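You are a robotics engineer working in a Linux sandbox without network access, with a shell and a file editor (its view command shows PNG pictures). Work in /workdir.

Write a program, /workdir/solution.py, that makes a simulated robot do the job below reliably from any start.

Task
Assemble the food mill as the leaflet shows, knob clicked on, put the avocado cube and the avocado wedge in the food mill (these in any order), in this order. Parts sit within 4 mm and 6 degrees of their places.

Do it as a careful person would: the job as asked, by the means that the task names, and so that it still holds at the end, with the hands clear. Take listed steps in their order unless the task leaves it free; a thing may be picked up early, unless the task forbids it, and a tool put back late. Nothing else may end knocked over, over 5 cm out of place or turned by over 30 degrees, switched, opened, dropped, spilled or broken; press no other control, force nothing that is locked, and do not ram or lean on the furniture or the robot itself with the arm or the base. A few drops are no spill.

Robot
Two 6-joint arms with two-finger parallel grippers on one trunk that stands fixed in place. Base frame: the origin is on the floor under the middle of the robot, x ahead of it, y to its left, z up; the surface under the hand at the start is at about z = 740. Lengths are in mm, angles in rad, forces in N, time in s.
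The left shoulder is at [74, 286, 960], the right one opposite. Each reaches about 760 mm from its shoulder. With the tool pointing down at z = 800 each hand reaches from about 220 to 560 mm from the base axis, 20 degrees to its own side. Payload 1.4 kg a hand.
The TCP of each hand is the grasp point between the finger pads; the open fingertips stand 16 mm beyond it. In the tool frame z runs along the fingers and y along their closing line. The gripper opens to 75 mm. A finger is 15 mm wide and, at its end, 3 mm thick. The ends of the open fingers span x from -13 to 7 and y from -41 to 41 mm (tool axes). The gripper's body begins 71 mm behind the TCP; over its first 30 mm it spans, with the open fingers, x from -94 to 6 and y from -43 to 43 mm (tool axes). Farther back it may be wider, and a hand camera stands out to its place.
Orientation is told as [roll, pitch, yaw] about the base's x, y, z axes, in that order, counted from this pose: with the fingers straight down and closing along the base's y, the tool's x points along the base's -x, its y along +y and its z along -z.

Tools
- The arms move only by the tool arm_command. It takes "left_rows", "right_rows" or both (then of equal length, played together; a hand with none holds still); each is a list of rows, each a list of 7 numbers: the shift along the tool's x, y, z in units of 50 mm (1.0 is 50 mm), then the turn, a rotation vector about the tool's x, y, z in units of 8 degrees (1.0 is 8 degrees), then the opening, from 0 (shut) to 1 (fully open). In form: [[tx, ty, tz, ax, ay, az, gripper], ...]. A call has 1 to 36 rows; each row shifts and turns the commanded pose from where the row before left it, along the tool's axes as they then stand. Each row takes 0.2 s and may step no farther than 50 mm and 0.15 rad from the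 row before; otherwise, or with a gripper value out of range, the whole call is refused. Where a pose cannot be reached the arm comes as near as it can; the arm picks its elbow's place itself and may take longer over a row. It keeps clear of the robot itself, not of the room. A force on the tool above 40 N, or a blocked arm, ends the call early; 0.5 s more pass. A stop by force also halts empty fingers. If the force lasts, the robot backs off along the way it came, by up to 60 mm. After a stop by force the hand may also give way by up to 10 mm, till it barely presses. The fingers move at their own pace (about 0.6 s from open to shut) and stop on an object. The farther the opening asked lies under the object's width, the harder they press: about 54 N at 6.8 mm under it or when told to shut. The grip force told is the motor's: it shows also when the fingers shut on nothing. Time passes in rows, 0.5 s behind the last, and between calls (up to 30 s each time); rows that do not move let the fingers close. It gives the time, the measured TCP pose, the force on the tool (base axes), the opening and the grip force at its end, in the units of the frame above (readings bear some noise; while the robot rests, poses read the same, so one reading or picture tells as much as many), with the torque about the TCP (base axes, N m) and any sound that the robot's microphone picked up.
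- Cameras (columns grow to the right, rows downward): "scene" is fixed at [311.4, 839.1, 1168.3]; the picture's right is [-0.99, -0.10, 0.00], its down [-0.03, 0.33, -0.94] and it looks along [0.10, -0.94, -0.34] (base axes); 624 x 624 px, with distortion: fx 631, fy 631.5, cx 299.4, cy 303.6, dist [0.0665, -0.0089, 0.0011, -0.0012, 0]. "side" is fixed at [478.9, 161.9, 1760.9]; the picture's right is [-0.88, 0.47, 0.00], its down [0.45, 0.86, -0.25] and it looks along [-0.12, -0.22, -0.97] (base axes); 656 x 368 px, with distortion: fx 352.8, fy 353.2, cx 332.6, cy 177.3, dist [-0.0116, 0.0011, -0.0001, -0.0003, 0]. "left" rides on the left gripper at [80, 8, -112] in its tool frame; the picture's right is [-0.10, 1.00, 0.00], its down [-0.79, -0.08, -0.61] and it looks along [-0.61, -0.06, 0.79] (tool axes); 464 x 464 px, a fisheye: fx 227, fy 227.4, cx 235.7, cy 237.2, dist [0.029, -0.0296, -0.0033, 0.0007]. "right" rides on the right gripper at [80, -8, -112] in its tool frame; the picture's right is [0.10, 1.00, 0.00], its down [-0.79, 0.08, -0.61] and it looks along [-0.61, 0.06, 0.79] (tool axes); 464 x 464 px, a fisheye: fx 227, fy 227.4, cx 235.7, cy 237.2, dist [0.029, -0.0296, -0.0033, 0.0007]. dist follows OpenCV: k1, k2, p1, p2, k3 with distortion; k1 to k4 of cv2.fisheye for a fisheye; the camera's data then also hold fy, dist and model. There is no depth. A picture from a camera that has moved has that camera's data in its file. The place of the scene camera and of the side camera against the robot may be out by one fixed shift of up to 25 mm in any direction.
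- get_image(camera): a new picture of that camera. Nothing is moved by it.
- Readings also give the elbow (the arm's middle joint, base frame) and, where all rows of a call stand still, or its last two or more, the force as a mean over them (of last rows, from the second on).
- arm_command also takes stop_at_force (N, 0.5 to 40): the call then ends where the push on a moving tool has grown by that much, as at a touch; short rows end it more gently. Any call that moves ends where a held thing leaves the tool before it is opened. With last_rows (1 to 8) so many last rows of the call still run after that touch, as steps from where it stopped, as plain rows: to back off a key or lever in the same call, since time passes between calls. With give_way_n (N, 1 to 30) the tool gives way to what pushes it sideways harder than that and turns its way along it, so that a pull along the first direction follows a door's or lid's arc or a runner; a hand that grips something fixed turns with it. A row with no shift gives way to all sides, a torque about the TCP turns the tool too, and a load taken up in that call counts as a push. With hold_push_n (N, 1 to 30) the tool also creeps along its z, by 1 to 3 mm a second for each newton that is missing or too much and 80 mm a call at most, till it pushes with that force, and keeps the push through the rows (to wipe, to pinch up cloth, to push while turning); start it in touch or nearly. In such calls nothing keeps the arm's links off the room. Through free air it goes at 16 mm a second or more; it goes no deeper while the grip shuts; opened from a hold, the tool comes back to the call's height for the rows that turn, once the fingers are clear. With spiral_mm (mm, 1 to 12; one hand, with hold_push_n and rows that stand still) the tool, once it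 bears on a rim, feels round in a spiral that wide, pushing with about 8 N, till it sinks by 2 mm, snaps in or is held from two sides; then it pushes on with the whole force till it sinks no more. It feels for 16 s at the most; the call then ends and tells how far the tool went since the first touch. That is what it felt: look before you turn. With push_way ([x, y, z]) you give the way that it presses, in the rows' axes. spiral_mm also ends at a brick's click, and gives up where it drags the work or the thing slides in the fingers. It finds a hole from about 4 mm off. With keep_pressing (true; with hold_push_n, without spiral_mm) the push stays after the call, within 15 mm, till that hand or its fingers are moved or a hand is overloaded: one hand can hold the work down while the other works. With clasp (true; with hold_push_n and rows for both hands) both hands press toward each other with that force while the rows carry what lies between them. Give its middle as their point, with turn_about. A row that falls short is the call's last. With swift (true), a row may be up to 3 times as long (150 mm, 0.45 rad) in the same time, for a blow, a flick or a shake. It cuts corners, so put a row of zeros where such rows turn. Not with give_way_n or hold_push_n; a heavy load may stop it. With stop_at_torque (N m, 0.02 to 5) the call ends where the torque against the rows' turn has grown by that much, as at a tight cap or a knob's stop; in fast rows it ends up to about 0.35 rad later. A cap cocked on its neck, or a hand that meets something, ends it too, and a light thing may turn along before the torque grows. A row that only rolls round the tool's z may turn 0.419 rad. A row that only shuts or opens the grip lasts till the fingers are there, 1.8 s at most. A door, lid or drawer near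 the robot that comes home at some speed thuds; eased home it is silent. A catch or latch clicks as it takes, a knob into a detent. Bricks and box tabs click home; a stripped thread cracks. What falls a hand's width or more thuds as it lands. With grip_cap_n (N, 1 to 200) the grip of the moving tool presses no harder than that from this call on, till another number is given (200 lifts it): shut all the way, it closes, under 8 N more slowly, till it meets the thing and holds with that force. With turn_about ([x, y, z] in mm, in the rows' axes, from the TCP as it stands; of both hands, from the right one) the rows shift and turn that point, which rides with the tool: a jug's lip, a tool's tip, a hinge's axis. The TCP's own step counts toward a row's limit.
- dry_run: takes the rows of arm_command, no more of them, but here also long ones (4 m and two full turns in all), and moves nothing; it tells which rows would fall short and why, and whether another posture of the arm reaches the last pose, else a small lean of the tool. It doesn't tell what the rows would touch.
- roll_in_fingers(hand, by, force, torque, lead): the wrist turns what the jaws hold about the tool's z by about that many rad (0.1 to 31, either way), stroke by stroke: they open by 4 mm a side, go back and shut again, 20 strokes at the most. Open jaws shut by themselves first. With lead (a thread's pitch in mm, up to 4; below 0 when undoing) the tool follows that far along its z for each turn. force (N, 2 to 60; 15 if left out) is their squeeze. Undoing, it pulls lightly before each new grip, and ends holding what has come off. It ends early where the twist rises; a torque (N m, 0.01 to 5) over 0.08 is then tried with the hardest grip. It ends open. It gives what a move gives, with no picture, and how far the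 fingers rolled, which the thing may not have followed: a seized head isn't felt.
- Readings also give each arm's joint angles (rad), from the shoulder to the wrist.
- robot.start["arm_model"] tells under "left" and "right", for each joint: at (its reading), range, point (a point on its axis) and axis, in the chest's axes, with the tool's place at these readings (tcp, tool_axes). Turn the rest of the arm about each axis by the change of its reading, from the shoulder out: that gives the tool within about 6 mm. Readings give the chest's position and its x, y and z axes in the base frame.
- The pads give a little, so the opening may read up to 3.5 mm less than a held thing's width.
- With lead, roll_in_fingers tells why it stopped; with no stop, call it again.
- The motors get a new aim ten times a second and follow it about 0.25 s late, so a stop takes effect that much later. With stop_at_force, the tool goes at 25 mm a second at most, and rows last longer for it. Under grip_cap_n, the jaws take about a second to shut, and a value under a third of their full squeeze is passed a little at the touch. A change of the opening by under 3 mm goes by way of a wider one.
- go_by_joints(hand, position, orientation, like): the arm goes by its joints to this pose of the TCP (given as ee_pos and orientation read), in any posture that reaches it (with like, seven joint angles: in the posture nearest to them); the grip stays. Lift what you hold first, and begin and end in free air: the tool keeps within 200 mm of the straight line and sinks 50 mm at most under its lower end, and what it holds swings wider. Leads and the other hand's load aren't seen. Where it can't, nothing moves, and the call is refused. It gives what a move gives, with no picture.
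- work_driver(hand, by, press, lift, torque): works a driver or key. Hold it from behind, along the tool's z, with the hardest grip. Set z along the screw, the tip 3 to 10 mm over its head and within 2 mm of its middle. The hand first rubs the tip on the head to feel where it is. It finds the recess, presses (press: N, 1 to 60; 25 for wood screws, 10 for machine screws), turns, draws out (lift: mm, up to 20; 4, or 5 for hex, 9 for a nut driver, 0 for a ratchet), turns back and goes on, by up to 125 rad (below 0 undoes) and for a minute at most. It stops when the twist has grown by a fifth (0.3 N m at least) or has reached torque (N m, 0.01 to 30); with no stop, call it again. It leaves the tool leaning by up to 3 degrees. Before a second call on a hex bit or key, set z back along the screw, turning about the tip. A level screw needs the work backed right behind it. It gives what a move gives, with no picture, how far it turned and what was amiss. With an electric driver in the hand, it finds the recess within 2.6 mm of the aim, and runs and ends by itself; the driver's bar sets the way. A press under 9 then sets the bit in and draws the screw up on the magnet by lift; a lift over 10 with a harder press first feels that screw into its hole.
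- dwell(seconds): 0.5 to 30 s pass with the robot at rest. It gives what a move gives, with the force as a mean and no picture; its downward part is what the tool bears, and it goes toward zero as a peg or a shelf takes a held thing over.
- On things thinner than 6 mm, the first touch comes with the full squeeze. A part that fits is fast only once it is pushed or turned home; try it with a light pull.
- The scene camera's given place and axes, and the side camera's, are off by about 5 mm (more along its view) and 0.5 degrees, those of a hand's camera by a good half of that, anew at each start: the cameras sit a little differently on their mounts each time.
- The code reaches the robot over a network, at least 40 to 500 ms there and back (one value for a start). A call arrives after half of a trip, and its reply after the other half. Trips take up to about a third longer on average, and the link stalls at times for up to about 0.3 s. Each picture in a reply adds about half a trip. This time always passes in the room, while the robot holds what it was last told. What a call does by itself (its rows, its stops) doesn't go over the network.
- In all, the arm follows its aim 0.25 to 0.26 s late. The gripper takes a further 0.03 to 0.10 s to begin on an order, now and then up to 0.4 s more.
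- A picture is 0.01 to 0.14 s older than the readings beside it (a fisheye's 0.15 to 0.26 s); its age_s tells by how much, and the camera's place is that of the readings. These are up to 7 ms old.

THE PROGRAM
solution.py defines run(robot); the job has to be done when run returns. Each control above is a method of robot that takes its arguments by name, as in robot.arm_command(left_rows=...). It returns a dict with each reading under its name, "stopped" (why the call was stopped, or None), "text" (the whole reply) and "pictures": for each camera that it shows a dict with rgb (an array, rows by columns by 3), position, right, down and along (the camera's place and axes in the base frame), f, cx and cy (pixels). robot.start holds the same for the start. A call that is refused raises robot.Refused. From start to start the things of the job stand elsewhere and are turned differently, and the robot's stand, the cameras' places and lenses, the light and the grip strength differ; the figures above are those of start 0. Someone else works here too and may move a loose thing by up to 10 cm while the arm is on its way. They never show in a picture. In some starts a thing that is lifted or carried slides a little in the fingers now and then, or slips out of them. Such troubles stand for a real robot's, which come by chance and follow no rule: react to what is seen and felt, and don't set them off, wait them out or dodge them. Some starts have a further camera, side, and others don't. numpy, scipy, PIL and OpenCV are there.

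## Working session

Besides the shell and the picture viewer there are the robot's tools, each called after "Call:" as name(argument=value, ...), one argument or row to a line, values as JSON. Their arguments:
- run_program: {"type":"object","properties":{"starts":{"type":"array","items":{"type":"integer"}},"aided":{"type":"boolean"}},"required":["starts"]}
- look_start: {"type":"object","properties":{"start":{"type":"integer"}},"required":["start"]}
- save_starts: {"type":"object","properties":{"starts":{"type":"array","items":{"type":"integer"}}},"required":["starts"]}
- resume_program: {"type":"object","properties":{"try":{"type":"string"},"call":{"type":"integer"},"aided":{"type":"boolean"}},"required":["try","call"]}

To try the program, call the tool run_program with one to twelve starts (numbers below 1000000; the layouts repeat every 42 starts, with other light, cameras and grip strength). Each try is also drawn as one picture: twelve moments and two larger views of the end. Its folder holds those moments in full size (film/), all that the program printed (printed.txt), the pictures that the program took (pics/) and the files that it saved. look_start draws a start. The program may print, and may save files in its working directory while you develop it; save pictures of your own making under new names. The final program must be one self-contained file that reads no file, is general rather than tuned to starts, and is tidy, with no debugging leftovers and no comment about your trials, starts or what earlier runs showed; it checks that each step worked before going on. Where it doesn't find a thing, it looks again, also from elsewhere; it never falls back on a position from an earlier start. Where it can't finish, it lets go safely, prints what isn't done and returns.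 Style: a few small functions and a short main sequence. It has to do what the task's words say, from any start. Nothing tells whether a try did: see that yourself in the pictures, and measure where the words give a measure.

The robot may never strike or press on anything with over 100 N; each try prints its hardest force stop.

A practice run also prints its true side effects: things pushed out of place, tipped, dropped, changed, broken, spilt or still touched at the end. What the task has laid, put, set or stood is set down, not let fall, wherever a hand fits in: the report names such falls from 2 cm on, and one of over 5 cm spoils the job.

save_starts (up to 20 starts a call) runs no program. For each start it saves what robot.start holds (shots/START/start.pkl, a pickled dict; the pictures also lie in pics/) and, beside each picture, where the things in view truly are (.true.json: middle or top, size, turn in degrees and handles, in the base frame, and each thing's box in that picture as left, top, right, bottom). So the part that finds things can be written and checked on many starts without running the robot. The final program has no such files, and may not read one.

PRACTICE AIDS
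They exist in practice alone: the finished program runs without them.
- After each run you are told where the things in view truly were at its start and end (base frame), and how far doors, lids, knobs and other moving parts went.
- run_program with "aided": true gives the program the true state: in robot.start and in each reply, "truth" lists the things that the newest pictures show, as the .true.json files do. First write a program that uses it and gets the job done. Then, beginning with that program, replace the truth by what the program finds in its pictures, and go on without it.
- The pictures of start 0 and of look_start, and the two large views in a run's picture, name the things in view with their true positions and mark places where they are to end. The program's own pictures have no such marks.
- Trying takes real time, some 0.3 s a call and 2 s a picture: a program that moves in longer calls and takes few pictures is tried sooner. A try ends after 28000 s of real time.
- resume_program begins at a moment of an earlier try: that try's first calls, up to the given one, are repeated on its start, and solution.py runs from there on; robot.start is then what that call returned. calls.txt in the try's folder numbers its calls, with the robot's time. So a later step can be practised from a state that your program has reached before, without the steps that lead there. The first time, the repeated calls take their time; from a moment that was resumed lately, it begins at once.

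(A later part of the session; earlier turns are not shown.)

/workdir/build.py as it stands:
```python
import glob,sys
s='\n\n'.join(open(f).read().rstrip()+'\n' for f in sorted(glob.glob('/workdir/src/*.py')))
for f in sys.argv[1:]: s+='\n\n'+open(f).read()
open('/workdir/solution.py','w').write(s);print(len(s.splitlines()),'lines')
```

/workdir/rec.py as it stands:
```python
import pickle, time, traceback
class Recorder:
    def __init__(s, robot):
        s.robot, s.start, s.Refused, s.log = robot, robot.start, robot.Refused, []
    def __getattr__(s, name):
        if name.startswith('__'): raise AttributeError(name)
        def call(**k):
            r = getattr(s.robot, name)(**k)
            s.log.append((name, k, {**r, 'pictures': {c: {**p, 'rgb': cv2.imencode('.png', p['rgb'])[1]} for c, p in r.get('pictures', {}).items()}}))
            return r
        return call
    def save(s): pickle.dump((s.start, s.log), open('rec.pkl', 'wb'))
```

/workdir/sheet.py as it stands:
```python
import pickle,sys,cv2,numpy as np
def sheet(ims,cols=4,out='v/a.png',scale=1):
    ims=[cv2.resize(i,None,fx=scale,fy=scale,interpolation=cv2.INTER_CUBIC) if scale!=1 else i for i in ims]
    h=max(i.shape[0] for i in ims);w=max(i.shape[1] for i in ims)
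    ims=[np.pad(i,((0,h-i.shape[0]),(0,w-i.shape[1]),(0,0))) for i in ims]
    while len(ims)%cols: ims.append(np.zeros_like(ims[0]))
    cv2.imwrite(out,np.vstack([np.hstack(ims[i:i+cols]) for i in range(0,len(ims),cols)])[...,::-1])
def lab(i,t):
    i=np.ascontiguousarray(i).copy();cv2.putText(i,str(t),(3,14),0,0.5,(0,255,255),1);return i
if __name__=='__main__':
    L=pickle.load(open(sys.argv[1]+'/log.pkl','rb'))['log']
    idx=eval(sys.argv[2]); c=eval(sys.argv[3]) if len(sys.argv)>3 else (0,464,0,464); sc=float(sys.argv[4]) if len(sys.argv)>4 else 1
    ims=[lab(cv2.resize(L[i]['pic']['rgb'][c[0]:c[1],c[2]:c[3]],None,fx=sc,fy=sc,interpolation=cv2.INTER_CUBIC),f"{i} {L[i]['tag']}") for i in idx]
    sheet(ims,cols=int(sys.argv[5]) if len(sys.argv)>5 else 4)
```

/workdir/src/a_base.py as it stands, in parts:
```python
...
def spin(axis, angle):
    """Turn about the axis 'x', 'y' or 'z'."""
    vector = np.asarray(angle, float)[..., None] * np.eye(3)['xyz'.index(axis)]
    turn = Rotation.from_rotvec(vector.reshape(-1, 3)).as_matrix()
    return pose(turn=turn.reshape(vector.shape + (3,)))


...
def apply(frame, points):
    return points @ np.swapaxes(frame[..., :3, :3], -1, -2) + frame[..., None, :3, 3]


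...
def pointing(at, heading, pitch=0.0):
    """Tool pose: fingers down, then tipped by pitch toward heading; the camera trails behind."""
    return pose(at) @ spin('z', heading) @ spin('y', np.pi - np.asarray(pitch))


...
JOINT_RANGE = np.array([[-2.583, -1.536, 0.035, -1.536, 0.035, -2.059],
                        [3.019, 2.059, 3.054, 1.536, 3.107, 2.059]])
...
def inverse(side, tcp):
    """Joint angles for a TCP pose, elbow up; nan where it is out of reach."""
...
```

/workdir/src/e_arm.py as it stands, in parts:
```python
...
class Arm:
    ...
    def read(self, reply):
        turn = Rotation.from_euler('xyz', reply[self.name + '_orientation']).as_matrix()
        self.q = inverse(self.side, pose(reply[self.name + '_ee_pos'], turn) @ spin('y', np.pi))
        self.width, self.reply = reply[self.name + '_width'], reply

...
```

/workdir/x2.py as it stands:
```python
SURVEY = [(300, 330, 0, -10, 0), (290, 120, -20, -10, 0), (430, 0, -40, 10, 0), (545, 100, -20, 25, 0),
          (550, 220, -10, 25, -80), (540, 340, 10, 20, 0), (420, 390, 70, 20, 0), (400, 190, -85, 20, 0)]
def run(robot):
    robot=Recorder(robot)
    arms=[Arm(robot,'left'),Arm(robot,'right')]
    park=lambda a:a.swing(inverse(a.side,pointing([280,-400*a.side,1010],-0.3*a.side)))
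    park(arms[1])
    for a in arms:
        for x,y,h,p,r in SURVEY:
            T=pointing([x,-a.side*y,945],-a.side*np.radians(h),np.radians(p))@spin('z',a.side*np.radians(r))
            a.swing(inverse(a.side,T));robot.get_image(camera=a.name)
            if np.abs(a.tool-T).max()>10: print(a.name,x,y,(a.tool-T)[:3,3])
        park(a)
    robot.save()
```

```bash
cd /workdir; sed -i 's/(550, 220, -10, 25, -80), (540, 340, 10, 20, 0), (420, 390, 70, 20, 0), (400, 190, -85, 20, 0)/(550, 140, -15, 28, -80), (540, 360, 10, 20, 0), (400, 290, 70, 20, 0), (360, 290, -80, 20, 0)/; s/(545, 100, -20, 25, 0)/(545, 40, -25, 28, 0)/' x2.py; python3 - <<'E'
from dev import *
exec(open('x2.py').read())
for x,y,h,p,r in SURVEY:
    T=pointing([x,-y,945],-np.radians(h),np.radians(p))@spin('z',np.radians(r));q=inverse(1,T);print(q,((q>JOINT_RANGE[0])&(q<JOINT_RANGE[1])).all(),apply(T,np.array([[80,0,-112.]])))
E
python3 build.py rec.py x2.py
```

```text
[-0.1   0.22  1.76  1.33  1.59 -0.09] True [[ 240.66 -330.   1069.19]]
[0.6  0.4  1.52 1.38 1.53 0.25] True [[ 234.24 -140.29 1069.19]]
[ 0.68  0.98  0.49  1.49  1.57 -0.02] True [[ 354.75  -63.14 1041.41]]
[0.5  0.93 0.64 1.08 1.6  0.05] True [[ 433.33  -92.07 1006.33]]
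[ 0.42  0.57  1.32  0.76  1.65 -1.26] True [[ 507.75 -232.88 1037.37]]
[-0.12  0.71  1.    1.08  1.59  0.05] True [[ 428.24 -340.29 1022.88]]
[0.07 0.22 1.7  1.12 1.91 1.28] True [[ 361.19 -183.36 1022.88]]
[-0.02  0.09  1.85  1.14  1.23 -1.4 ] True [[ 340.29 -401.76 1022.88]]
534 lines
```

Call:
run_program(
  starts=[86,47,50,69,65,73,58,126,51,59,77,67],
  aided=true,
)

```text
start 86: the program ran to its end; ended at 81 s after 35 calls; force stops 0; side effects: none; picture: runs/008_start86/film.png
truly, at the start (base frame, mm): yellow pudding basin middle [491.0, 20.0, 776.0], turned -92.0 degrees; mill hopper middle [432.0, 249.0, 774.0], turned 108.0 degrees; sieve disc middle [580.0, -140.0, 793.0], turned -90.0 degrees; crank paddle middle [461.0, -186.0, 800.0], turned 5.0 degrees; coil spring middle [267.0, -219.0, 754.0], turned 11.0 degrees; lock knob middle [257.0, -138.0, 749.0], turned 74.0 degrees; avocado cube middle [325.0, -273.0, 756.0], turned 120.0 degrees; food mill top [444.0, 213.0, 765.0], turned 18.0 degrees; avocado wedge middle [291.0, -226.0, 756.0], turned 132.0 degrees; blue tasting dish middle [308.0, -250.0, 744.0], turned 126.0 degrees; oak peg board middle [453.0, -214.0, 757.0], turned -85.0 degrees; condensed milk tin middle [347.0, -375.0, 773.0], turned -90.0 degrees; sprinkles jar middle [432.0, -375.0, 777.0], turned -90.0 degrees; chocolate tub middle [557.0, -297.0, 767.0], turned -90.0 degrees; vanilla bottle middle [510.0, -383.0, 781.0], turned -90.0 degrees; wafer box middle [590.0, -383.0, 780.0], turned -90.0 degrees
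truly, at the end (base frame, mm): yellow pudding basin middle [491.0, 20.0, 776.0], turned -92.0 degrees; mill hopper middle [432.0, 249.0, 774.0], turned 108.0 degrees; sieve disc middle [580.0, -140.0, 793.0], turned -90.0 degrees; crank paddle middle [461.0, -186.0, 800.0], turned 5.0 degrees; coil spring middle [267.0, -219.0, 754.0], turned 11.0 degrees; lock knob middle [257.0, -138.0, 749.0], turned 74.0 degrees; avocado cube middle [325.0, -273.0, 756.0], turned 120.0 degrees; food mill top [444.0, 213.0, 765.0], turned 18.0 degrees; avocado wedge middle [291.0, -226.0, 756.0], turned 132.0 degrees; condensed milk tin middle [347.0, -375.0, 773.0], turned -90.0 degrees; sprinkles jar middle [432.0, -375.0, 777.0], turned -90.0 degrees; brown carton left bottom flap middle [360.0, -515.0, 748.0], turned to 0.0 degrees (shut 90.0, open 0.0); brown carton front bottom flap middle [356.0, -540.0, 742.0], turned to 0.0 degrees (shut 90.0, open 0.0); blue tasting dish middle [308.0, -250.0, 744.0], turned 126.0 degrees; brown carton left wall middle [450.0, -515.0, 748.0], turned to 2.0 degrees (shut 90.0, open 0.0); vanilla bottle middle [510.0, -383.0, 781.0], turned -90.0 degrees
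truly, parts that move: brown carton left bottom flap turns from 90 (shut) to 0 (open) degrees: 0 at the start, 0 to 0 on the way, 0 at the end; brown carton front bottom flap turns from 90 (shut) to 0 (open) degrees: 0 at the start, 0 to 0 on the way, 0 at the end; brown carton left wall turns from 90 (shut) to 0 (open) degrees: 2 at the start, 2 to 2 on the way, 2 at the end; brown carton left top flap turns from 90 (shut) to 0 (open) degrees: 0 at the start, 0 to 0 on the way, 0 at the end

start 47: the program ran to its end; ended at 74 s after 35 calls; force stops 0; side effects: none; picture: runs/008_start47/film.png
truly, at the start (base frame, mm): yellow pudding basin middle [378.0, 117.0, 776.0], turned -103.0 degrees; mill hopper middle [390.0, 335.0, 774.0], turned -91.0 degrees; sieve disc middle [544.0, -16.0, 793.0], turned -89.0 degrees; crank paddle middle [415.0, -53.0, 800.0], turned 5.0 degrees; coil spring middle [533.0, 114.0, 750.0], turned 29.0 degrees; lock knob middle [279.0, -192.0, 752.0], turned -165.0 degrees; avocado cube middle [240.0, -136.0, 756.0], turned -10.0 degrees; food mill top [390.0, 373.0, 765.0], turned 179.0 degrees; avocado wedge middle [298.0, -140.0, 756.0], turned 2.0 degrees; brown carton left bottom flap middle [310.0, -415.0, 748.0], turned to 0.0 degrees (shut 90.0, open 0.0); brown carton front bottom flap middle [306.0, -440.0, 742.0], turned to 0.0 degrees (shut 90.0, open 0.0); condensed milk tin middle [297.0, -275.0, 773.0], turned -90.0 degrees; brown carton left wall middle [400.0, -415.0, 748.0], turned to 2.0 degrees (shut 90.0, open 0.0); brown carton middle [400.0, -440.0, 742.0], turned -90.0 degrees; sprinkles jar middle [382.0, -275.0, 777.0], turned -90.0 degrees; brown carton back bottom flap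 middle [306.0, -590.0, 751.0], turned to 0.0 degrees (shut 90.0, open 0.0)
truly, at the end (base frame, mm): yellow pudding basin middle [378.0, 117.0, 776.0], turned -103.0 degrees; mill hopper middle [390.0, 335.0, 774.0], turned -91.0 degrees; sieve disc middle [544.0, -16.0, 793.0], turned -89.0 degrees; crank paddle middle [415.0, -53.0, 800.0], turned 5.0 degrees; coil spring middle [533.0, 114.0, 750.0], turned 29.0 degrees; lock knob middle [279.0, -192.0, 752.0], turned -165.0 degrees; avocado cube middle [240.0, -136.0, 756.0], turned -10.0 degrees; food mill top [390.0, 373.0, 765.0], turned 179.0 degrees; avocado wedge middle [298.0, -140.0, 756.0], turned 2.0 degrees; brown carton left bottom flap middle [310.0, -415.0, 748.0], turned to 0.0 degrees (shut 90.0, open 0.0); condensed milk tin middle [297.0, -275.0, 773.0], turned -90.0 degrees; brown carton front bottom flap middle [306.0, -440.0, 742.0], turned to 0.0 degrees (shut 90.0, open 0.0); sprinkles jar middle [382.0, -275.0, 777.0], turned -90.0 degrees; brown carton left wall middle [400.0, -415.0, 748.0], turned to 2.0 degrees (shut 90.0, open 0.0); brown carton middle [400.0, -440.0, 742.0], turned -90.0 degrees; vanilla bottle middle [460.0, -283.0, 781.0], turned -90.0 degrees
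truly, parts that move: brown carton left bottom flap turns from 90 (shut) to 0 (open) degrees: 0 at the start, 0 to 0 on the way, 0 at the end; brown carton front bottom flap turns from 90 (shut) to 0 (open) degrees: 0 at the start, 0 to 0 on the way, 0 at the end; brown carton left wall turns from 90 (shut) to 0 (open) degrees: 2 at the start, 2 to 2 on the way, 2 at the end; brown carton back bottom flap turns from 90 (shut) to 0 (open) degrees: 0 at the start, 0 to 0 on the way, 0 at the end; brown carton left top flap turns from 90 (shut) to 0 (open) degrees: 0 at the start, 0 to 0 on the way, 0 at the end; brown carton front top flap turns from 90 (shut) to 0 (open) degrees: 0 at the start, 0 to 0 on the way, 0 at the end

start 50: the program ran to its end; ended at 87 s after 35 calls; force stops 0; side effects: none; picture: runs/008_start50/film.png
truly, at the start (base frame, mm): yellow pudding basin middle [436.0, -28.0, 776.0], turned 88.0 degrees; mill hopper middle [397.0, 163.0, 774.0], turned 172.0 degrees; sieve disc middle [529.0, -187.0, 793.0], turned 15.0 degrees; crank paddle middle [275.0, -94.0, 767.0], turned -55.0 degrees; coil spring middle [254.0, -304.0, 750.0], turned -79.0 degrees; lock knob middle [310.0, -243.0, 752.0], turned -111.0 degrees; avocado cube middle [259.0, -222.0, 756.0], turned 96.0 degrees; food mill top [434.0, 158.0, 765.0], turned 82.0 degrees; avocado wedge middle [248.0, -166.0, 756.0], turned 108.0 degrees; blue tasting dish middle [253.0, -194.0, 744.0], turned 102.0 degrees; oak peg board middle [386.0, -237.0, 757.0], turned -82.0 degrees; condensed milk tin middle [297.0, -425.0, 773.0], turned -90.0 degrees; sprinkles jar middle [382.0, -425.0, 777.0], turned -90.0 degrees; chocolate tub middle [507.0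, -347.0, 767.0], turned -90.0 degrees; vanilla bottle middle [460.0, -433.0, 781.0], turned -90.0 degrees; wafer box middle [540.0, -433.0, 780.0], turned -90.0 degrees
truly, at the end (base frame, mm): yellow pudding basin middle [436.0, -28.0, 776.0], turned 88.0 degrees; mill hopper middle [397.0, 163.0, 774.0], turned 172.0 degrees; sieve disc middle [529.0, -187.0, 793.0], turned 15.0 degrees; crank paddle middle [275.0, -94.0, 767.0], turned -55.0 degrees; coil spring middle [254.0, -304.0, 750.0], turned -79.0 degrees; lock knob middle [310.0, -243.0, 752.0], turned -111.0 degrees; avocado cube middle [259.0, -222.0, 756.0], turned 96.0 degrees; food mill top [434.0, 158.0, 765.0], turned 82.0 degrees; avocado wedge middle [248.0, -166.0, 756.0], turned 108.0 degrees; condensed milk tin middle [297.0, -425.0, 773.0], turned -90.0 degrees; sprinkles jar middle [382.0, -425.0, 777.0], turned -90.0 degrees; vanilla bottle middle [460.0, -433.0, 781.0], turned -90.0 degrees; brown carton left bottom flap middle [310.0, -565.0, 748.0], turned to 0.0 degrees (shut 90.0, open 0.0); oak peg board middle [386.0, -237.0, 757.0], turned -82.0 degrees; brown carton front bottom flap middle [306.0, -590.0, 742.0], turned to 0.0 degrees (shut 90.0, open 0.0); brown carton left wall middle [400.0, -565.0, 748.0], turned to 2.0 degrees (shut 90.0, open 0.0)
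truly, parts that move: brown carton left bottom flap turns from 90 (shut) to 0 (open) degrees: 0 at the start, 0 to 0 on the way, 0 at the end; brown carton front bottom flap turns from 90 (shut) to 0 (open) degrees: 0 at the start, 0 to 0 on the way, 0 at the end; brown carton left wall turns from 90 (shut) to 0 (open) degrees: 2 at the start, 2 to 2 on the way, 2 at the end; brown carton left top flap turns from 90 (shut) to 0 (open) degrees: 0 at the start, 0 to 0 on the way, 0 at the end

start 69: the program ran to its end; ended at 78 s after 35 calls; force stops 0; side effects: none; picture: runs/008_start69/film.png
truly, at the start (base frame, mm): yellow pudding basin middle [544.0, -27.0, 776.0], turned -81.0 degrees; mill hopper middle [391.0, 190.0, 774.0], turned 95.0 degrees; sieve disc middle [634.0, -220.0, 793.0], turned -87.0 degrees; crank paddle middle [316.0, -230.0, 767.0], turned 132.0 degrees; coil spring middle [403.0, -18.0, 750.0], turned 60.0 degrees; lock knob middle [396.0, -279.0, 749.0], turned -27.0 degrees; avocado cube middle [340.0, -146.0, 756.0], turned 54.0 degrees; food mill top [395.0, 153.0, 765.0], turned 5.0 degrees; avocado wedge middle [368.0, -96.0, 756.0], turned 66.0 degrees; blue tasting dish middle [354.0, -121.0, 744.0], turned 60.0 degrees; oak peg board middle [487.0, -235.0, 757.0], turned -94.0 degrees; condensed milk tin middle [397.0, -425.0, 773.0], turned -90.0 degrees; sprinkles jar middle [482.0, -425.0, 777.0], turned -90.0 degrees; chocolate tub middle [607.0, -347.0, 767.0], turned -90.0 degrees; vanilla bottle middle [560.0, -433.0, 781.0], turned -90.0 degrees
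truly, at the end (base frame, mm): yellow pudding basin middle [544.0, -27.0, 776.0], turned -81.0 degrees; mill hopper middle [391.0, 190.0, 774.0], turned 95.0 degrees; sieve disc middle [634.0, -220.0, 793.0], turned -87.0 degrees; crank paddle middle [316.0, -230.0, 767.0], turned 132.0 degrees; coil spring middle [403.0, -18.0, 750.0], turned 60.0 degrees; lock knob middle [396.0, -279.0, 749.0], turned -27.0 degrees; avocado cube middle [340.0, -146.0, 756.0], turned 54.0 degrees; food mill top [395.0, 153.0, 765.0], turned 5.0 degrees; avocado wedge middle [368.0, -96.0, 756.0], turned 66.0 degrees; condensed milk tin middle [397.0, -425.0, 773.0], turned -90.0 degrees; sprinkles jar middle [482.0, -425.0, 777.0], turned -90.0 degrees; brown carton left bottom flap middle [410.0, -565.0, 748.0], turned to 0.0 degrees (shut 90.0, open 0.0); brown carton front bottom flap middle [406.0, -590.0, 742.0], turned to 0.0 degrees (shut 90.0, open 0.0); vanilla bottle middle [560.0, -433.0, 781.0], turned -90.0 degrees; oak peg board middle [487.0, -235.0, 757.0], turned -94.0 degrees; brown carton left wall middle [500.0, -565.0, 748.0], turned to 2.0 degrees (shut 90.0, open 0.0)
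truly, parts that move: brown carton left bottom flap turns from 90 (shut) to 0 (open) degrees: 0 at the start, 0 to 0 on the way, 0 at the end; brown carton front bottom flap turns from 90 (shut) to 0 (open) degrees: 0 at the start, 0 to 0 on the way, 0 at the end; brown carton left wall turns from 90 (shut) to 0 (open) degrees: 2 at the start, 2 to 2 on the way, 2 at the end

start 65: the program ran to its end; ended at 77 s after 35 calls; force stops 0; side effects: none; picture: runs/008_start65/film.png
truly, at the start (base frame, mm): yellow pudding basin middle [393.0, -75.0, 776.0], turned -174.0 degrees; mill hopper middle [454.0, 169.0, 774.0], turned 112.0 degrees; sieve disc middle [636.0, -216.0, 793.0], turned -104.0 degrees; crank paddle middle [588.0, -50.0, 767.0], turned 30.0 degrees; coil spring middle [684.0, -79.0, 747.0], turned 47.0 degrees; lock knob middle [656.0, -124.0, 749.0], turned -93.0 degrees; avocado cube middle [381.0, -263.0, 756.0], turned -86.0 degrees; food mill top [468.0, 134.0, 765.0], turned 22.0 degrees; avocado wedge middle [391.0, -320.0, 756.0], turned -74.0 degrees; blue tasting dish middle [386.0, -291.0, 744.0], turned -80.0 degrees; condensed milk tin middle [397.0, -475.0, 773.0], turned -90.0 degrees; oak peg board middle [500.0, -272.0, 757.0], turned -90.0 degrees; sprinkles jar middle [482.0, -475.0, 777.0], turned -90.0 degrees; can lid middle [530.0, 520.0, 752.0], turned -90.0 degrees; vanilla bottle middle [560.0, -483.0, 781.0], turned -90.0 degrees; chocolate tub middle [607.0, -397.0, 767.0], turned -90.0 degrees
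truly, at the end (base frame, mm): yellow pudding basin middle [393.0, -75.0, 776.0], turned -174.0 degrees; mill hopper middle [454.0, 169.0, 774.0], turned 112.0 degrees; sieve disc middle [636.0, -216.0, 793.0], turned -104.0 degrees; crank paddle middle [588.0, -50.0, 767.0], turned 30.0 degrees; coil spring middle [684.0, -79.0, 747.0], turned 47.0 degrees; lock knob middle [656.0, -124.0, 749.0], turned -93.0 degrees; avocado cube middle [381.0, -263.0, 756.0], turned -86.0 degrees; food mill top [468.0, 134.0, 765.0], turned 22.0 degrees; avocado wedge middle [391.0, -320.0, 756.0], turned -74.0 degrees; condensed milk tin middle [397.0, -475.0, 773.0], turned -90.0 degrees; blue tasting dish middle [386.0, -291.0, 744.0], turned -80.0 degrees; sprinkles jar middle [482.0, -475.0, 777.0], turned -90.0 degrees; oak peg board middle [500.0, -272.0, 757.0], turned -90.0 degrees; brown carton left bottom flap middle [410.0, -615.0, 748.0], turned to 0.0 degrees (shut 90.0, open 0.0); vanilla bottle middle [560.0, -483.0, 781.0], turned -90.0 degrees; can lid middle [530.0, 520.0, 752.0], turned -90.0 degrees
truly, parts that move: brown carton left bottom flap turns from 90 (shut) to 0 (open) degrees: 0 at the start, 0 to 0 on the way, 0 at the end; brown carton front bottom flap turns from 90 (shut) to 0 (open) degrees: 0 at the start, 0 to 0 on the way, 0 at the end
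right 430 0 [15.4 12.4  0.7]

start 73: the program ran to its end; ended at 76 s after 35 calls; force stops 0; side effects: none; picture: runs/008_start73/film.png
truly, at the start (base frame, mm): yellow pudding basin middle [319.0, 31.0, 776.0], turned -1.0 degrees; mill hopper middle [396.0, 209.0, 774.0], turned 7.0 degrees; sieve disc middle [580.0, -141.0, 793.0], turned -91.0 degrees; crank paddle middle [319.0, -255.0, 767.0], turned 3.0 degrees; coil spring middle [462.0, -206.0, 762.0], turned 160.0 degrees; lock knob middle [440.0, -61.0, 749.0], turned 155.0 degrees; avocado cube middle [553.0, 41.0, 756.0], turned -157.0 degrees; food mill top [358.0, 205.0, 765.0], turned -83.0 degrees; avocado wedge middle [503.0, 13.0, 756.0], turned -145.0 degrees; blue tasting dish middle [528.0, 27.0, 744.0], turned -151.0 degrees; oak peg board middle [453.0, -209.0, 757.0], turned -98.0 degrees; condensed milk tin middle [347.0, -375.0, 773.0], turned -90.0 degrees; sprinkles jar middle [432.0, -375.0, 777.0], turned -90.0 degrees; chocolate tub middle [557.0, -297.0, 767.0], turned -90.0 degrees
truly, at the end (base frame, mm): yellow pudding basin middle [319.0, 31.0, 776.0], turned -1.0 degrees; mill hopper middle [396.0, 209.0, 774.0], turned 7.0 degrees; sieve disc middle [580.0, -141.0, 793.0], turned -91.0 degrees; crank paddle middle [319.0, -255.0, 767.0], turned 3.0 degrees; coil spring middle [462.0, -206.0, 762.0], turned 160.0 degrees; lock knob middle [440.0, -61.0, 749.0], turned 155.0 degrees; avocado cube middle [553.0, 41.0, 756.0], turned -157.0 degrees; food mill top [358.0, 205.0, 765.0], turned -83.0 degrees; avocado wedge middle [503.0, 13.0, 756.0], turned -145.0 degrees; condensed milk tin middle [347.0, -375.0, 773.0], turned -90.0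 degrees; sprinkles jar middle [432.0, -375.0, 777.0], turned -90.0 degrees; brown carton left bottom flap middle [360.0, -515.0, 748.0], turned to 0.0 degrees (shut 90.0, open 0.0); brown carton front bottom flap middle [356.0, -540.0, 742.0], turned to 0.0 degrees (shut 90.0, open 0.0); vanilla bottle middle [510.0, -383.0, 781.0], turned -90.0 degrees; brown carton left wall middle [450.0, -515.0, 748.0], turned to 2.0 degrees (shut 90.0, open 0.0); brown carton middle [450.0, -540.0, 742.0], turned -90.0 degrees
truly, parts that move: brown carton left bottom flap turns from 90 (shut) to 0 (open) degrees: 0 at the start, 0 to 0 on the way, 0 at the end; brown carton front bottom flap turns from 90 (shut) to 0 (open) degrees: 0 at the start, 0 to 0 on the way, 0 at the end; brown carton left wall turns from 90 (shut) to 0 (open) degrees: 2 at the start, 2 to 2 on the way, 2 at the end; brown carton left top flap turns from 90 (shut) to 0 (open) degrees: 0 at the start, 0 to 0 on the way, 0 at the end

start 58: the program ran to its end; ended at 77 s after 35 calls; force stops 0; side effects: none; picture: runs/008_start58/film.png
truly, at the start (base frame, mm): yellow pudding basin middle [418.0, 121.0, 776.0], turned -4.0 degrees; mill hopper middle [331.0, 345.0, 774.0], turned 77.0 degrees; sieve disc middle [482.0, -86.0, 793.0], turned -89.0 degrees; crank paddle middle [299.0, 152.0, 767.0], turned 84.0 degrees; coil spring middle [386.0, -238.0, 750.0], turned -164.0 degrees; lock knob middle [396.0, -140.0, 761.0], turned -85.0 degrees; avocado cube middle [251.0, -147.0, 756.0], turned 164.0 degrees; food mill top [322.0, 308.0, 765.0], turned -13.0 degrees; avocado wedge middle [194.0, -137.0, 756.0], turned 176.0 degrees; oak peg board middle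 [367.0, -129.0, 757.0], turned -89.0 degrees; blue tasting dish middle [222.0, -142.0, 744.0], turned 170.0 degrees; sprinkles jar middle [332.0, -325.0, 777.0], turned -90.0 degrees; condensed milk tin middle [247.0, -325.0, 773.0], turned -90.0 degrees; chocolate tub middle [457.0, -247.0, 767.0], turned -90.0 degrees; vanilla bottle middle [410.0, -333.0, 781.0], turned -90.0 degrees; wafer box middle [490.0, -333.0, 780.0], turned -90.0 degrees
truly, at the end (base frame, mm): yellow pudding basin middle [418.0, 121.0, 776.0], turned -4.0 degrees; mill hopper middle [331.0, 345.0, 774.0], turned 77.0 degrees; sieve disc middle [482.0, -86.0, 793.0], turned -89.0 degrees; crank paddle middle [299.0, 152.0, 767.0], turned 84.0 degrees; coil spring middle [386.0, -238.0, 750.0], turned -164.0 degrees; lock knob middle [396.0, -140.0, 761.0], turned -85.0 degrees; avocado cube middle [251.0, -147.0, 756.0], turned 164.0 degrees; food mill top [322.0, 308.0, 765.0], turned -13.0 degrees; avocado wedge middle [194.0, -137.0, 756.0], turned 176.0 degrees; sprinkles jar middle [332.0, -325.0, 777.0], turned -90.0 degrees; condensed milk tin middle [247.0, -325.0, 773.0], turned -90.0 degrees; brown carton left bottom flap middle [260.0, -465.0, 748.0], turned to 0.0 degrees (shut 90.0, open 0.0); brown carton left wall middle [350.0, -465.0, 748.0], turned to 2.0 degrees (shut 90.0, open 0.0); vanilla bottle middle [410.0, -333.0, 781.0], turned -90.0 degrees; brown carton front bottom flap middle [256.0, -490.0, 742.0], turned to 0.0 degrees (shut 90.0, open 0.0); brown carton middle [350.0, -490.0, 742.0], turned -90.0 degrees
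truly, parts that move: brown carton left bottom flap turns from 90 (shut) to 0 (open) degrees: 0 at the start, 0 to 0 on the way, 0 at the end; brown carton left wall turns from 90 (shut) to 0 (open) degrees: 2 at the start, 2 to 2 on the way, 2 at the end; brown carton front bottom flap turns from 90 (shut) to 0 (open) degrees: 0 at the start, 0 to 0 on the way, 0 at the end; brown carton left top flap turns from 90 (shut) to 0 (open) degrees: 0 at the start, 0 to 0 on the way, 0 at the end; brown carton front top flap turns from 90 (shut) to 0 (open) degrees: 0 at the start, 0 to 0 on the way, 0 at the end

start 126: the program ran to its end; ended at 75 s after 35 calls; force stops 0; side effects: none; picture: runs/008_start126/film.png
truly, at the start (base frame, mm): yellow pudding basin middle [426.0, 0.0, 776.0], turned -91.0 degrees; mill hopper middle [434.0, 218.0, 774.0], turned 78.0 degrees; sieve disc middle [549.0, -183.0, 793.0], turned 20.0 degrees; crank paddle middle [407.0, -229.0, 773.0], turned 118.0 degrees; coil spring middle [194.0, -115.0, 750.0], turned -92.0 degrees; lock knob middle [312.0, 49.0, 749.0], turned 48.0 degrees; avocado cube middle [266.0, -282.0, 756.0], turned 87.0 degrees; food mill top [426.0, 181.0, 765.0], turned -12.0 degrees; avocado wedge middle [264.0, -224.0, 756.0], turned 99.0 degrees; blue tasting dish middle [265.0, -253.0, 744.0], turned 93.0 degrees; oak peg board middle [400.0, -172.0, 757.0], turned -90.0 degrees; condensed milk tin middle [297.0, -375.0, 773.0], turned -90.0 degrees; sprinkles jar middle [382.0, -375.0, 777.0], turned -90.0 degrees; chocolate tub middle [507.0, -297.0, 767.0], turned -90.0 degrees; vanilla bottle middle [460.0, -383.0, 781.0], turned -90.0 degrees; wafer box middle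 [540.0, -383.0, 780.0], turned -90.0 degrees
truly, at the end (base frame, mm): yellow pudding basin middle [426.0, 0.0, 776.0], turned -91.0 degrees; mill hopper middle [434.0, 218.0, 774.0], turned 78.0 degrees; sieve disc middle [549.0, -183.0, 793.0], turned 20.0 degrees; crank paddle middle [407.0, -229.0, 773.0], turned 118.0 degrees; coil spring middle [194.0, -115.0, 750.0], turned -92.0 degrees; lock knob middle [312.0, 49.0, 749.0], turned 48.0 degrees; avocado cube middle [266.0, -282.0, 756.0], turned 87.0 degrees; food mill top [426.0, 181.0, 765.0], turned -12.0 degrees; avocado wedge middle [264.0, -224.0, 756.0], turned 99.0 degrees; condensed milk tin middle [297.0, -375.0, 773.0], turned -90.0 degrees; sprinkles jar middle [382.0, -375.0, 777.0], turned -90.0 degrees; brown carton left bottom flap middle [310.0, -515.0, 748.0], turned to 0.0 degrees (shut 90.0, open 0.0); vanilla bottle middle [460.0, -383.0, 781.0], turned -90.0 degrees; brown carton front bottom flap middle [306.0, -540.0, 742.0], turned to 0.0 degrees (shut 90.0, open 0.0); blue tasting dish middle [265.0, -253.0, 744.0], turned 93.0 degrees; brown carton left wall middle [400.0, -515.0, 748.0], turned to 2.0 degrees (shut 90.0, open 0.0)
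truly, parts that move: brown carton left bottom flap turns from 90 (shut) to 0 (open) degrees: 0 at the start, 0 to 0 on the way, 0 at the end; brown carton front bottom flap turns from 90 (shut) to 0 (open) degrees: 0 at the start, 0 to 0 on the way, 0 at the end; brown carton left wall turns from 90 (shut) to 0 (open) degrees: 2 at the start, 2 to 2 on the way, 2 at the end; brown carton left top flap turns from 90 (shut) to 0 (open) degrees: 0 at the start, 0 to 0 on the way, 0 at the end; brown carton front top flap turns from 90 (shut) to 0 (open) degrees: 0 at the start, 0 to 0 on the way, 0 at the end

start 51: the program ran to its end; ended at 76 s after 35 calls; force stops 0; side effects: none; picture: runs/008_start51/film.png
truly, at the start (base frame, mm): yellow pudding basin middle [445.0, 29.0, 776.0], turned 16.0 degrees; mill hopper middle [452.0, 248.0, 774.0], turned -164.0 degrees; sieve disc middle [586.0, -154.0, 793.0], turned -98.0 degrees; crank paddle middle [497.0, -181.0, 773.0], turned 51.0 degrees; coil spring middle [301.0, 3.0, 750.0], turned 105.0 degrees; lock knob middle [624.0, 38.0, 749.0], turned 31.0 degrees; avocado cube middle [320.0, -206.0, 756.0], turned 97.0 degrees; food mill top [488.0, 259.0, 765.0], turned 106.0 degrees; avocado wedge middle [307.0, -149.0, 756.0], turned 109.0 degrees; blue tasting dish middle [314.0, -178.0, 744.0], turned 103.0 degrees; oak peg board middle [450.0, -172.0, 757.0], turned -90.0 degrees; condensed milk tin middle [347.0, -375.0, 773.0], turned -90.0 degrees; sprinkles jar middle [432.0, -375.0, 777.0], turned -90.0 degrees; chocolate tub middle [557.0, -297.0, 767.0], turned -90.0 degrees; vanilla bottle middle [510.0, -383.0, 781.0], turned -90.0 degrees; wafer box middle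 [590.0, -383.0, 780.0], turned -90.0 degrees
truly, at the end (base frame, mm): yellow pudding basin middle [445.0, 29.0, 776.0], turned 16.0 degrees; mill hopper middle [452.0, 248.0, 774.0], turned -164.0 degrees; sieve disc middle [586.0, -154.0, 793.0], turned -98.0 degrees; crank paddle middle [497.0, -181.0, 773.0], turned 51.0 degrees; coil spring middle [301.0, 3.0, 750.0], turned 105.0 degrees; lock knob middle [624.0, 38.0, 749.0], turned 31.0 degrees; avocado cube middle [320.0, -206.0, 756.0], turned 97.0 degrees; food mill top [488.0, 259.0, 765.0], turned 106.0 degrees; avocado wedge middle [307.0, -149.0, 756.0], turned 109.0 degrees; condensed milk tin middle [347.0, -375.0, 773.0], turned -90.0 degrees; sprinkles jar middle [432.0, -375.0, 777.0], turned -90.0 degrees; brown carton left bottom flap middle [360.0, -515.0, 748.0], turned to 0.0 degrees (shut 90.0, open 0.0); brown carton front bottom flap middle [356.0, -540.0, 742.0], turned to 0.0 degrees (shut 90.0, open 0.0); vanilla bottle middle [510.0, -383.0, 781.0], turned -90.0 degrees; brown carton left wall middle [450.0, -515.0, 748.0], turned to 2.0 degrees (shut 90.0, open 0.0); blue tasting dish middle [314.0, -178.0, 744.0], turned 103.0 degrees
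truly, parts that move: brown carton left bottom flap turns from 90 (shut) to 0 (open) degrees: 0 at the start, 0 to 0 on the way, 0 at the end; brown carton front bottom flap turns from 90 (shut) to 0 (open) degrees: 0 at the start, 0 to 0 on the way, 0 at the end; brown carton left wall turns from 90 (shut) to 0 (open) degrees: 2 at the start, 2 to 2 on the way, 2 at the end; brown carton left top flap turns from 90 (shut) to 0 (open) degrees: 0 at the start, 0 to 0 on the way, 0 at the end
left 430 0 [ 18.4 -14.4   2.1]

start 59: the program ran to its end; ended at 77 s after 35 calls; force stops 0; side effects: none; picture: runs/008_start59/film.png
truly, at the start (base frame, mm): yellow pudding basin middle [465.0, -82.0, 776.0], turned -153.0 degrees; mill hopper middle [379.0, 170.0, 774.0], turned 64.0 degrees; sieve disc middle [541.0, -243.0, 793.0], turned -84.0 degrees; crank paddle middle [319.0, -294.0, 771.0], turned -83.0 degrees; coil spring middle [294.0, -405.0, 750.0], turned -4.0 degrees; lock knob middle [540.0, -327.0, 749.0], turned 129.0 degrees; avocado cube middle [269.0, -104.0, 756.0], turned -59.0 degrees; food mill top [362.0, 136.0, 765.0], turned -26.0 degrees; avocado wedge middle [304.0, -151.0, 756.0], turned -47.0 degrees; oak peg board middle [402.0, -296.0, 757.0], turned -95.0 degrees; blue tasting dish middle [286.0, -127.0, 744.0], turned -53.0 degrees; condensed milk tin middle [297.0, -475.0, 773.0], turned -90.0 degrees; sprinkles jar middle [382.0, -475.0, 777.0], turned -90.0 degrees; chocolate tub middle [507.0, -397.0, 767.0], turned -90.0 degrees; vanilla bottle middle [460.0, -483.0, 781.0], turned -90.0 degrees; wafer box middle [540.0, -483.0, 780.0], turned -90.0 degrees
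truly, at the end (base frame, mm): yellow pudding basin middle [465.0, -82.0, 776.0], turned -153.0 degrees; mill hopper middle [379.0, 170.0, 774.0], turned 64.0 degrees; sieve disc middle [541.0, -243.0, 793.0], turned -84.0 degrees; crank paddle middle [319.0, -294.0, 771.0], turned -83.0 degrees; coil spring middle [294.0, -405.0, 750.0], turned -4.0 degrees; lock knob middle [540.0, -327.0, 749.0], turned 129.0 degrees; avocado cube middle [269.0, -104.0, 756.0], turned -59.0 degrees; food mill top [362.0, 136.0, 765.0], turned -26.0 degrees; avocado wedge middle [304.0, -151.0, 756.0], turned -47.0 degrees; condensed milk tin middle [297.0, -475.0, 773.0], turned -90.0 degrees; sprinkles jar middle [382.0, -475.0, 777.0], turned -90.0 degrees; vanilla bottle middle [460.0, -483.0, 781.0], turned -90.0 degrees; oak peg board middle [402.0, -296.0, 757.0], turned -95.0 degrees; can lid middle [430.0, 520.0, 752.0], turned -90.0 degrees; chocolate tub middle [507.0, -397.0, 767.0], turned -90.0 degrees; churn bridge middle [505.0, 433.0, 759.0], turned 0.0 degrees
truly, parts that move: brown carton left bottom flap turns from 90 (shut) to 0 (open) degrees: 0 at the start, 0 to 0 on the way, 0 at the end

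start 77: the program ran to its end; ended at 79 s after 35 calls; force stops 0; side effects: none; picture: runs/008_start77/film.png
truly, at the start (base frame, mm): yellow pudding basin middle [495.0, -67.0, 776.0], turned -95.0 degrees; mill hopper middle [443.0, 151.0, 774.0], turned 97.0 degrees; sieve disc middle [643.0, -175.0, 793.0], turned -99.0 degrees; crank paddle middle [473.0, -214.0, 800.0], turned -7.0 degrees; coil spring middle [529.0, -374.0, 750.0], turned 10.0 degrees; lock knob middle [678.0, -45.0, 749.0], turned -163.0 degrees; avocado cube middle [344.0, -284.0, 756.0], turned -104.0 degrees; food mill top [447.0, 114.0, 765.0], turned 7.0 degrees; avocado wedge middle [335.0, -342.0, 756.0], turned -92.0 degrees; blue tasting dish middle [339.0, -313.0, 744.0], turned -98.0 degrees; oak peg board middle [459.0, -241.0, 757.0], turned -97.0 degrees; condensed milk tin middle [397.0, -475.0, 773.0], turned -90.0 degrees; sprinkles jar middle [482.0, -475.0, 777.0], turned -90.0 degrees; vanilla bottle middle [560.0, -483.0, 781.0], turned -90.0 degrees; chocolate tub middle [607.0, -397.0, 767.0], turned -90.0 degrees; brown carton left bottom flap middle [410.0, -615.0, 748.0], turned to 0.0 degrees (shut 90.0, open 0.0)
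truly, at the end (base frame, mm): yellow pudding basin middle [495.0, -67.0, 776.0], turned -95.0 degrees; mill hopper middle [443.0, 151.0, 774.0], turned 97.0 degrees; sieve disc middle [643.0, -175.0, 793.0], turned -99.0 degrees; crank paddle middle [473.0, -214.0, 800.0], turned -7.0 degrees; coil spring middle [529.0, -374.0, 750.0], turned 10.0 degrees; lock knob middle [678.0, -45.0, 749.0], turned -163.0 degrees; avocado cube middle [344.0, -284.0, 756.0], turned -104.0 degrees; food mill top [447.0, 114.0, 765.0], turned 7.0 degrees; avocado wedge middle [335.0, -342.0, 756.0], turned -92.0 degrees; condensed milk tin middle [397.0, -475.0, 773.0], turned -90.0 degrees; blue tasting dish middle [339.0, -313.0, 744.0], turned -98.0 degrees; sprinkles jar middle [482.0, -475.0, 777.0], turned -90.0 degrees; oak peg board middle [459.0, -241.0, 757.0], turned -97.0 degrees; brown carton left bottom flap middle [410.0, -615.0, 748.0], turned to 0.0 degrees (shut 90.0, open 0.0); vanilla bottle middle [560.0, -483.0, 781.0], turned -90.0 degrees; brown carton front bottom flap middle [406.0, -640.0, 742.0], turned to 0.0 degrees (shut 90.0, open 0.0)
truly, parts that move: brown carton left bottom flap turns from 90 (shut) to 0 (open) degrees: 0 at the start, 0 to 0 on the way, 0 at the end; brown carton front bottom flap turns from 90 (shut) to 0 (open) degrees: 0 at the start, 0 to 0 on the way, 0 at the end

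start 67: the program ran to its end; ended at 77 s after 35 calls; force stops 0; side effects: none; picture: runs/008_start67/film.png
truly, at the start (base frame, mm): yellow pudding basin middle [435.0, 91.0, 776.0], turned 26.0 degrees; mill hopper middle [438.0, 329.0, 774.0], turned 91.0 degrees; sieve disc middle [215.0, 57.0, 793.0], turned 71.0 degrees; crank paddle middle [317.0, -184.0, 773.0], turned 119.0 degrees; coil spring middle [296.0, 81.0, 750.0], turned 118.0 degrees; lock knob middle [391.0, -239.0, 749.0], turned -42.0 degrees; avocado cube middle [186.0, -122.0, 756.0], turned 22.0 degrees; food mill top [438.0, 291.0, 765.0], turned 1.0 degrees; avocado wedge middle [238.0, -95.0, 756.0], turned 34.0 degrees; oak peg board middle [350.0, -122.0, 757.0], turned -90.0 degrees; blue tasting dish middle [212.0, -109.0, 744.0], turned 28.0 degrees; chocolate tub middle [457.0, -247.0, 767.0], turned -90.0 degrees; sprinkles jar middle [332.0, -325.0, 777.0], turned -90.0 degrees; condensed milk tin middle [247.0, -325.0, 773.0], turned -90.0 degrees; vanilla bottle middle [410.0, -333.0, 781.0], turned -90.0 degrees; wafer box middle [490.0, -333.0, 780.0], turned -90.0 degrees
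truly, at the end (base frame, mm): yellow pudding basin middle [435.0, 91.0, 776.0], turned 26.0 degrees; mill hopper middle [438.0, 329.0, 774.0], turned 91.0 degrees; sieve disc middle [215.0, 57.0, 793.0], turned 71.0 degrees; crank paddle middle [317.0, -184.0, 773.0], turned 119.0 degrees; coil spring middle [296.0, 81.0, 750.0], turned 118.0 degrees; lock knob middle [391.0, -239.0, 749.0], turned -42.0 degrees; avocado cube middle [186.0, -122.0, 756.0], turned 22.0 degrees; food mill top [438.0, 291.0, 765.0], turned 1.0 degrees; avocado wedge middle [238.0, -95.0, 756.0], turned 34.0 degrees; sprinkles jar middle [332.0, -325.0, 777.0], turned -90.0 degrees; condensed milk tin middle [247.0, -325.0, 773.0], turned -90.0 degrees; brown carton left bottom flap middle [260.0, -465.0, 748.0], turned to 0.0 degrees (shut 90.0, open 0.0); vanilla bottle middle [410.0, -333.0, 781.0], turned -90.0 degrees; brown carton left wall middle [350.0, -465.0, 748.0], turned to 2.0 degrees (shut 90.0, open 0.0); brown carton front bottom flap middle [256.0, -490.0, 742.0], turned to 0.0 degrees (shut 90.0, open 0.0); brown carton middle [350.0, -490.0, 742.0], turned -90.0 degrees
truly, parts that move: brown carton left bottom flap turns from 90 (shut) to 0 (open) degrees: 0 at the start, 0 to 0 on the way, 0 at the end; brown carton left wall turns from 90 (shut) to 0 (open) degrees: 2 at the start, 2 to 2 on the way, 2 at the end; brown carton front bottom flap turns from 90 (shut) to 0 (open) degrees: 0 at the start, 0 to 0 on the way, 0 at the end; brown carton left top flap turns from 90 (shut) to 0 (open) degrees: 0 at the start, 0 to 0 on the way, 0 at the end; brown carton front top flap turns from 90 (shut) to 0 (open) degrees: 0 at the start, 0 to 0 on the way, 0 at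 the end
```

```bash
cd /workdir; ls runs
```

```text
004_start2
005_start2
006_start4
007_start2
008_start126
008_start47
008_start50
008_start51
008_start58
008_start59
008_start65
008_start67
008_start69
008_start73
008_start77
008_start86
```

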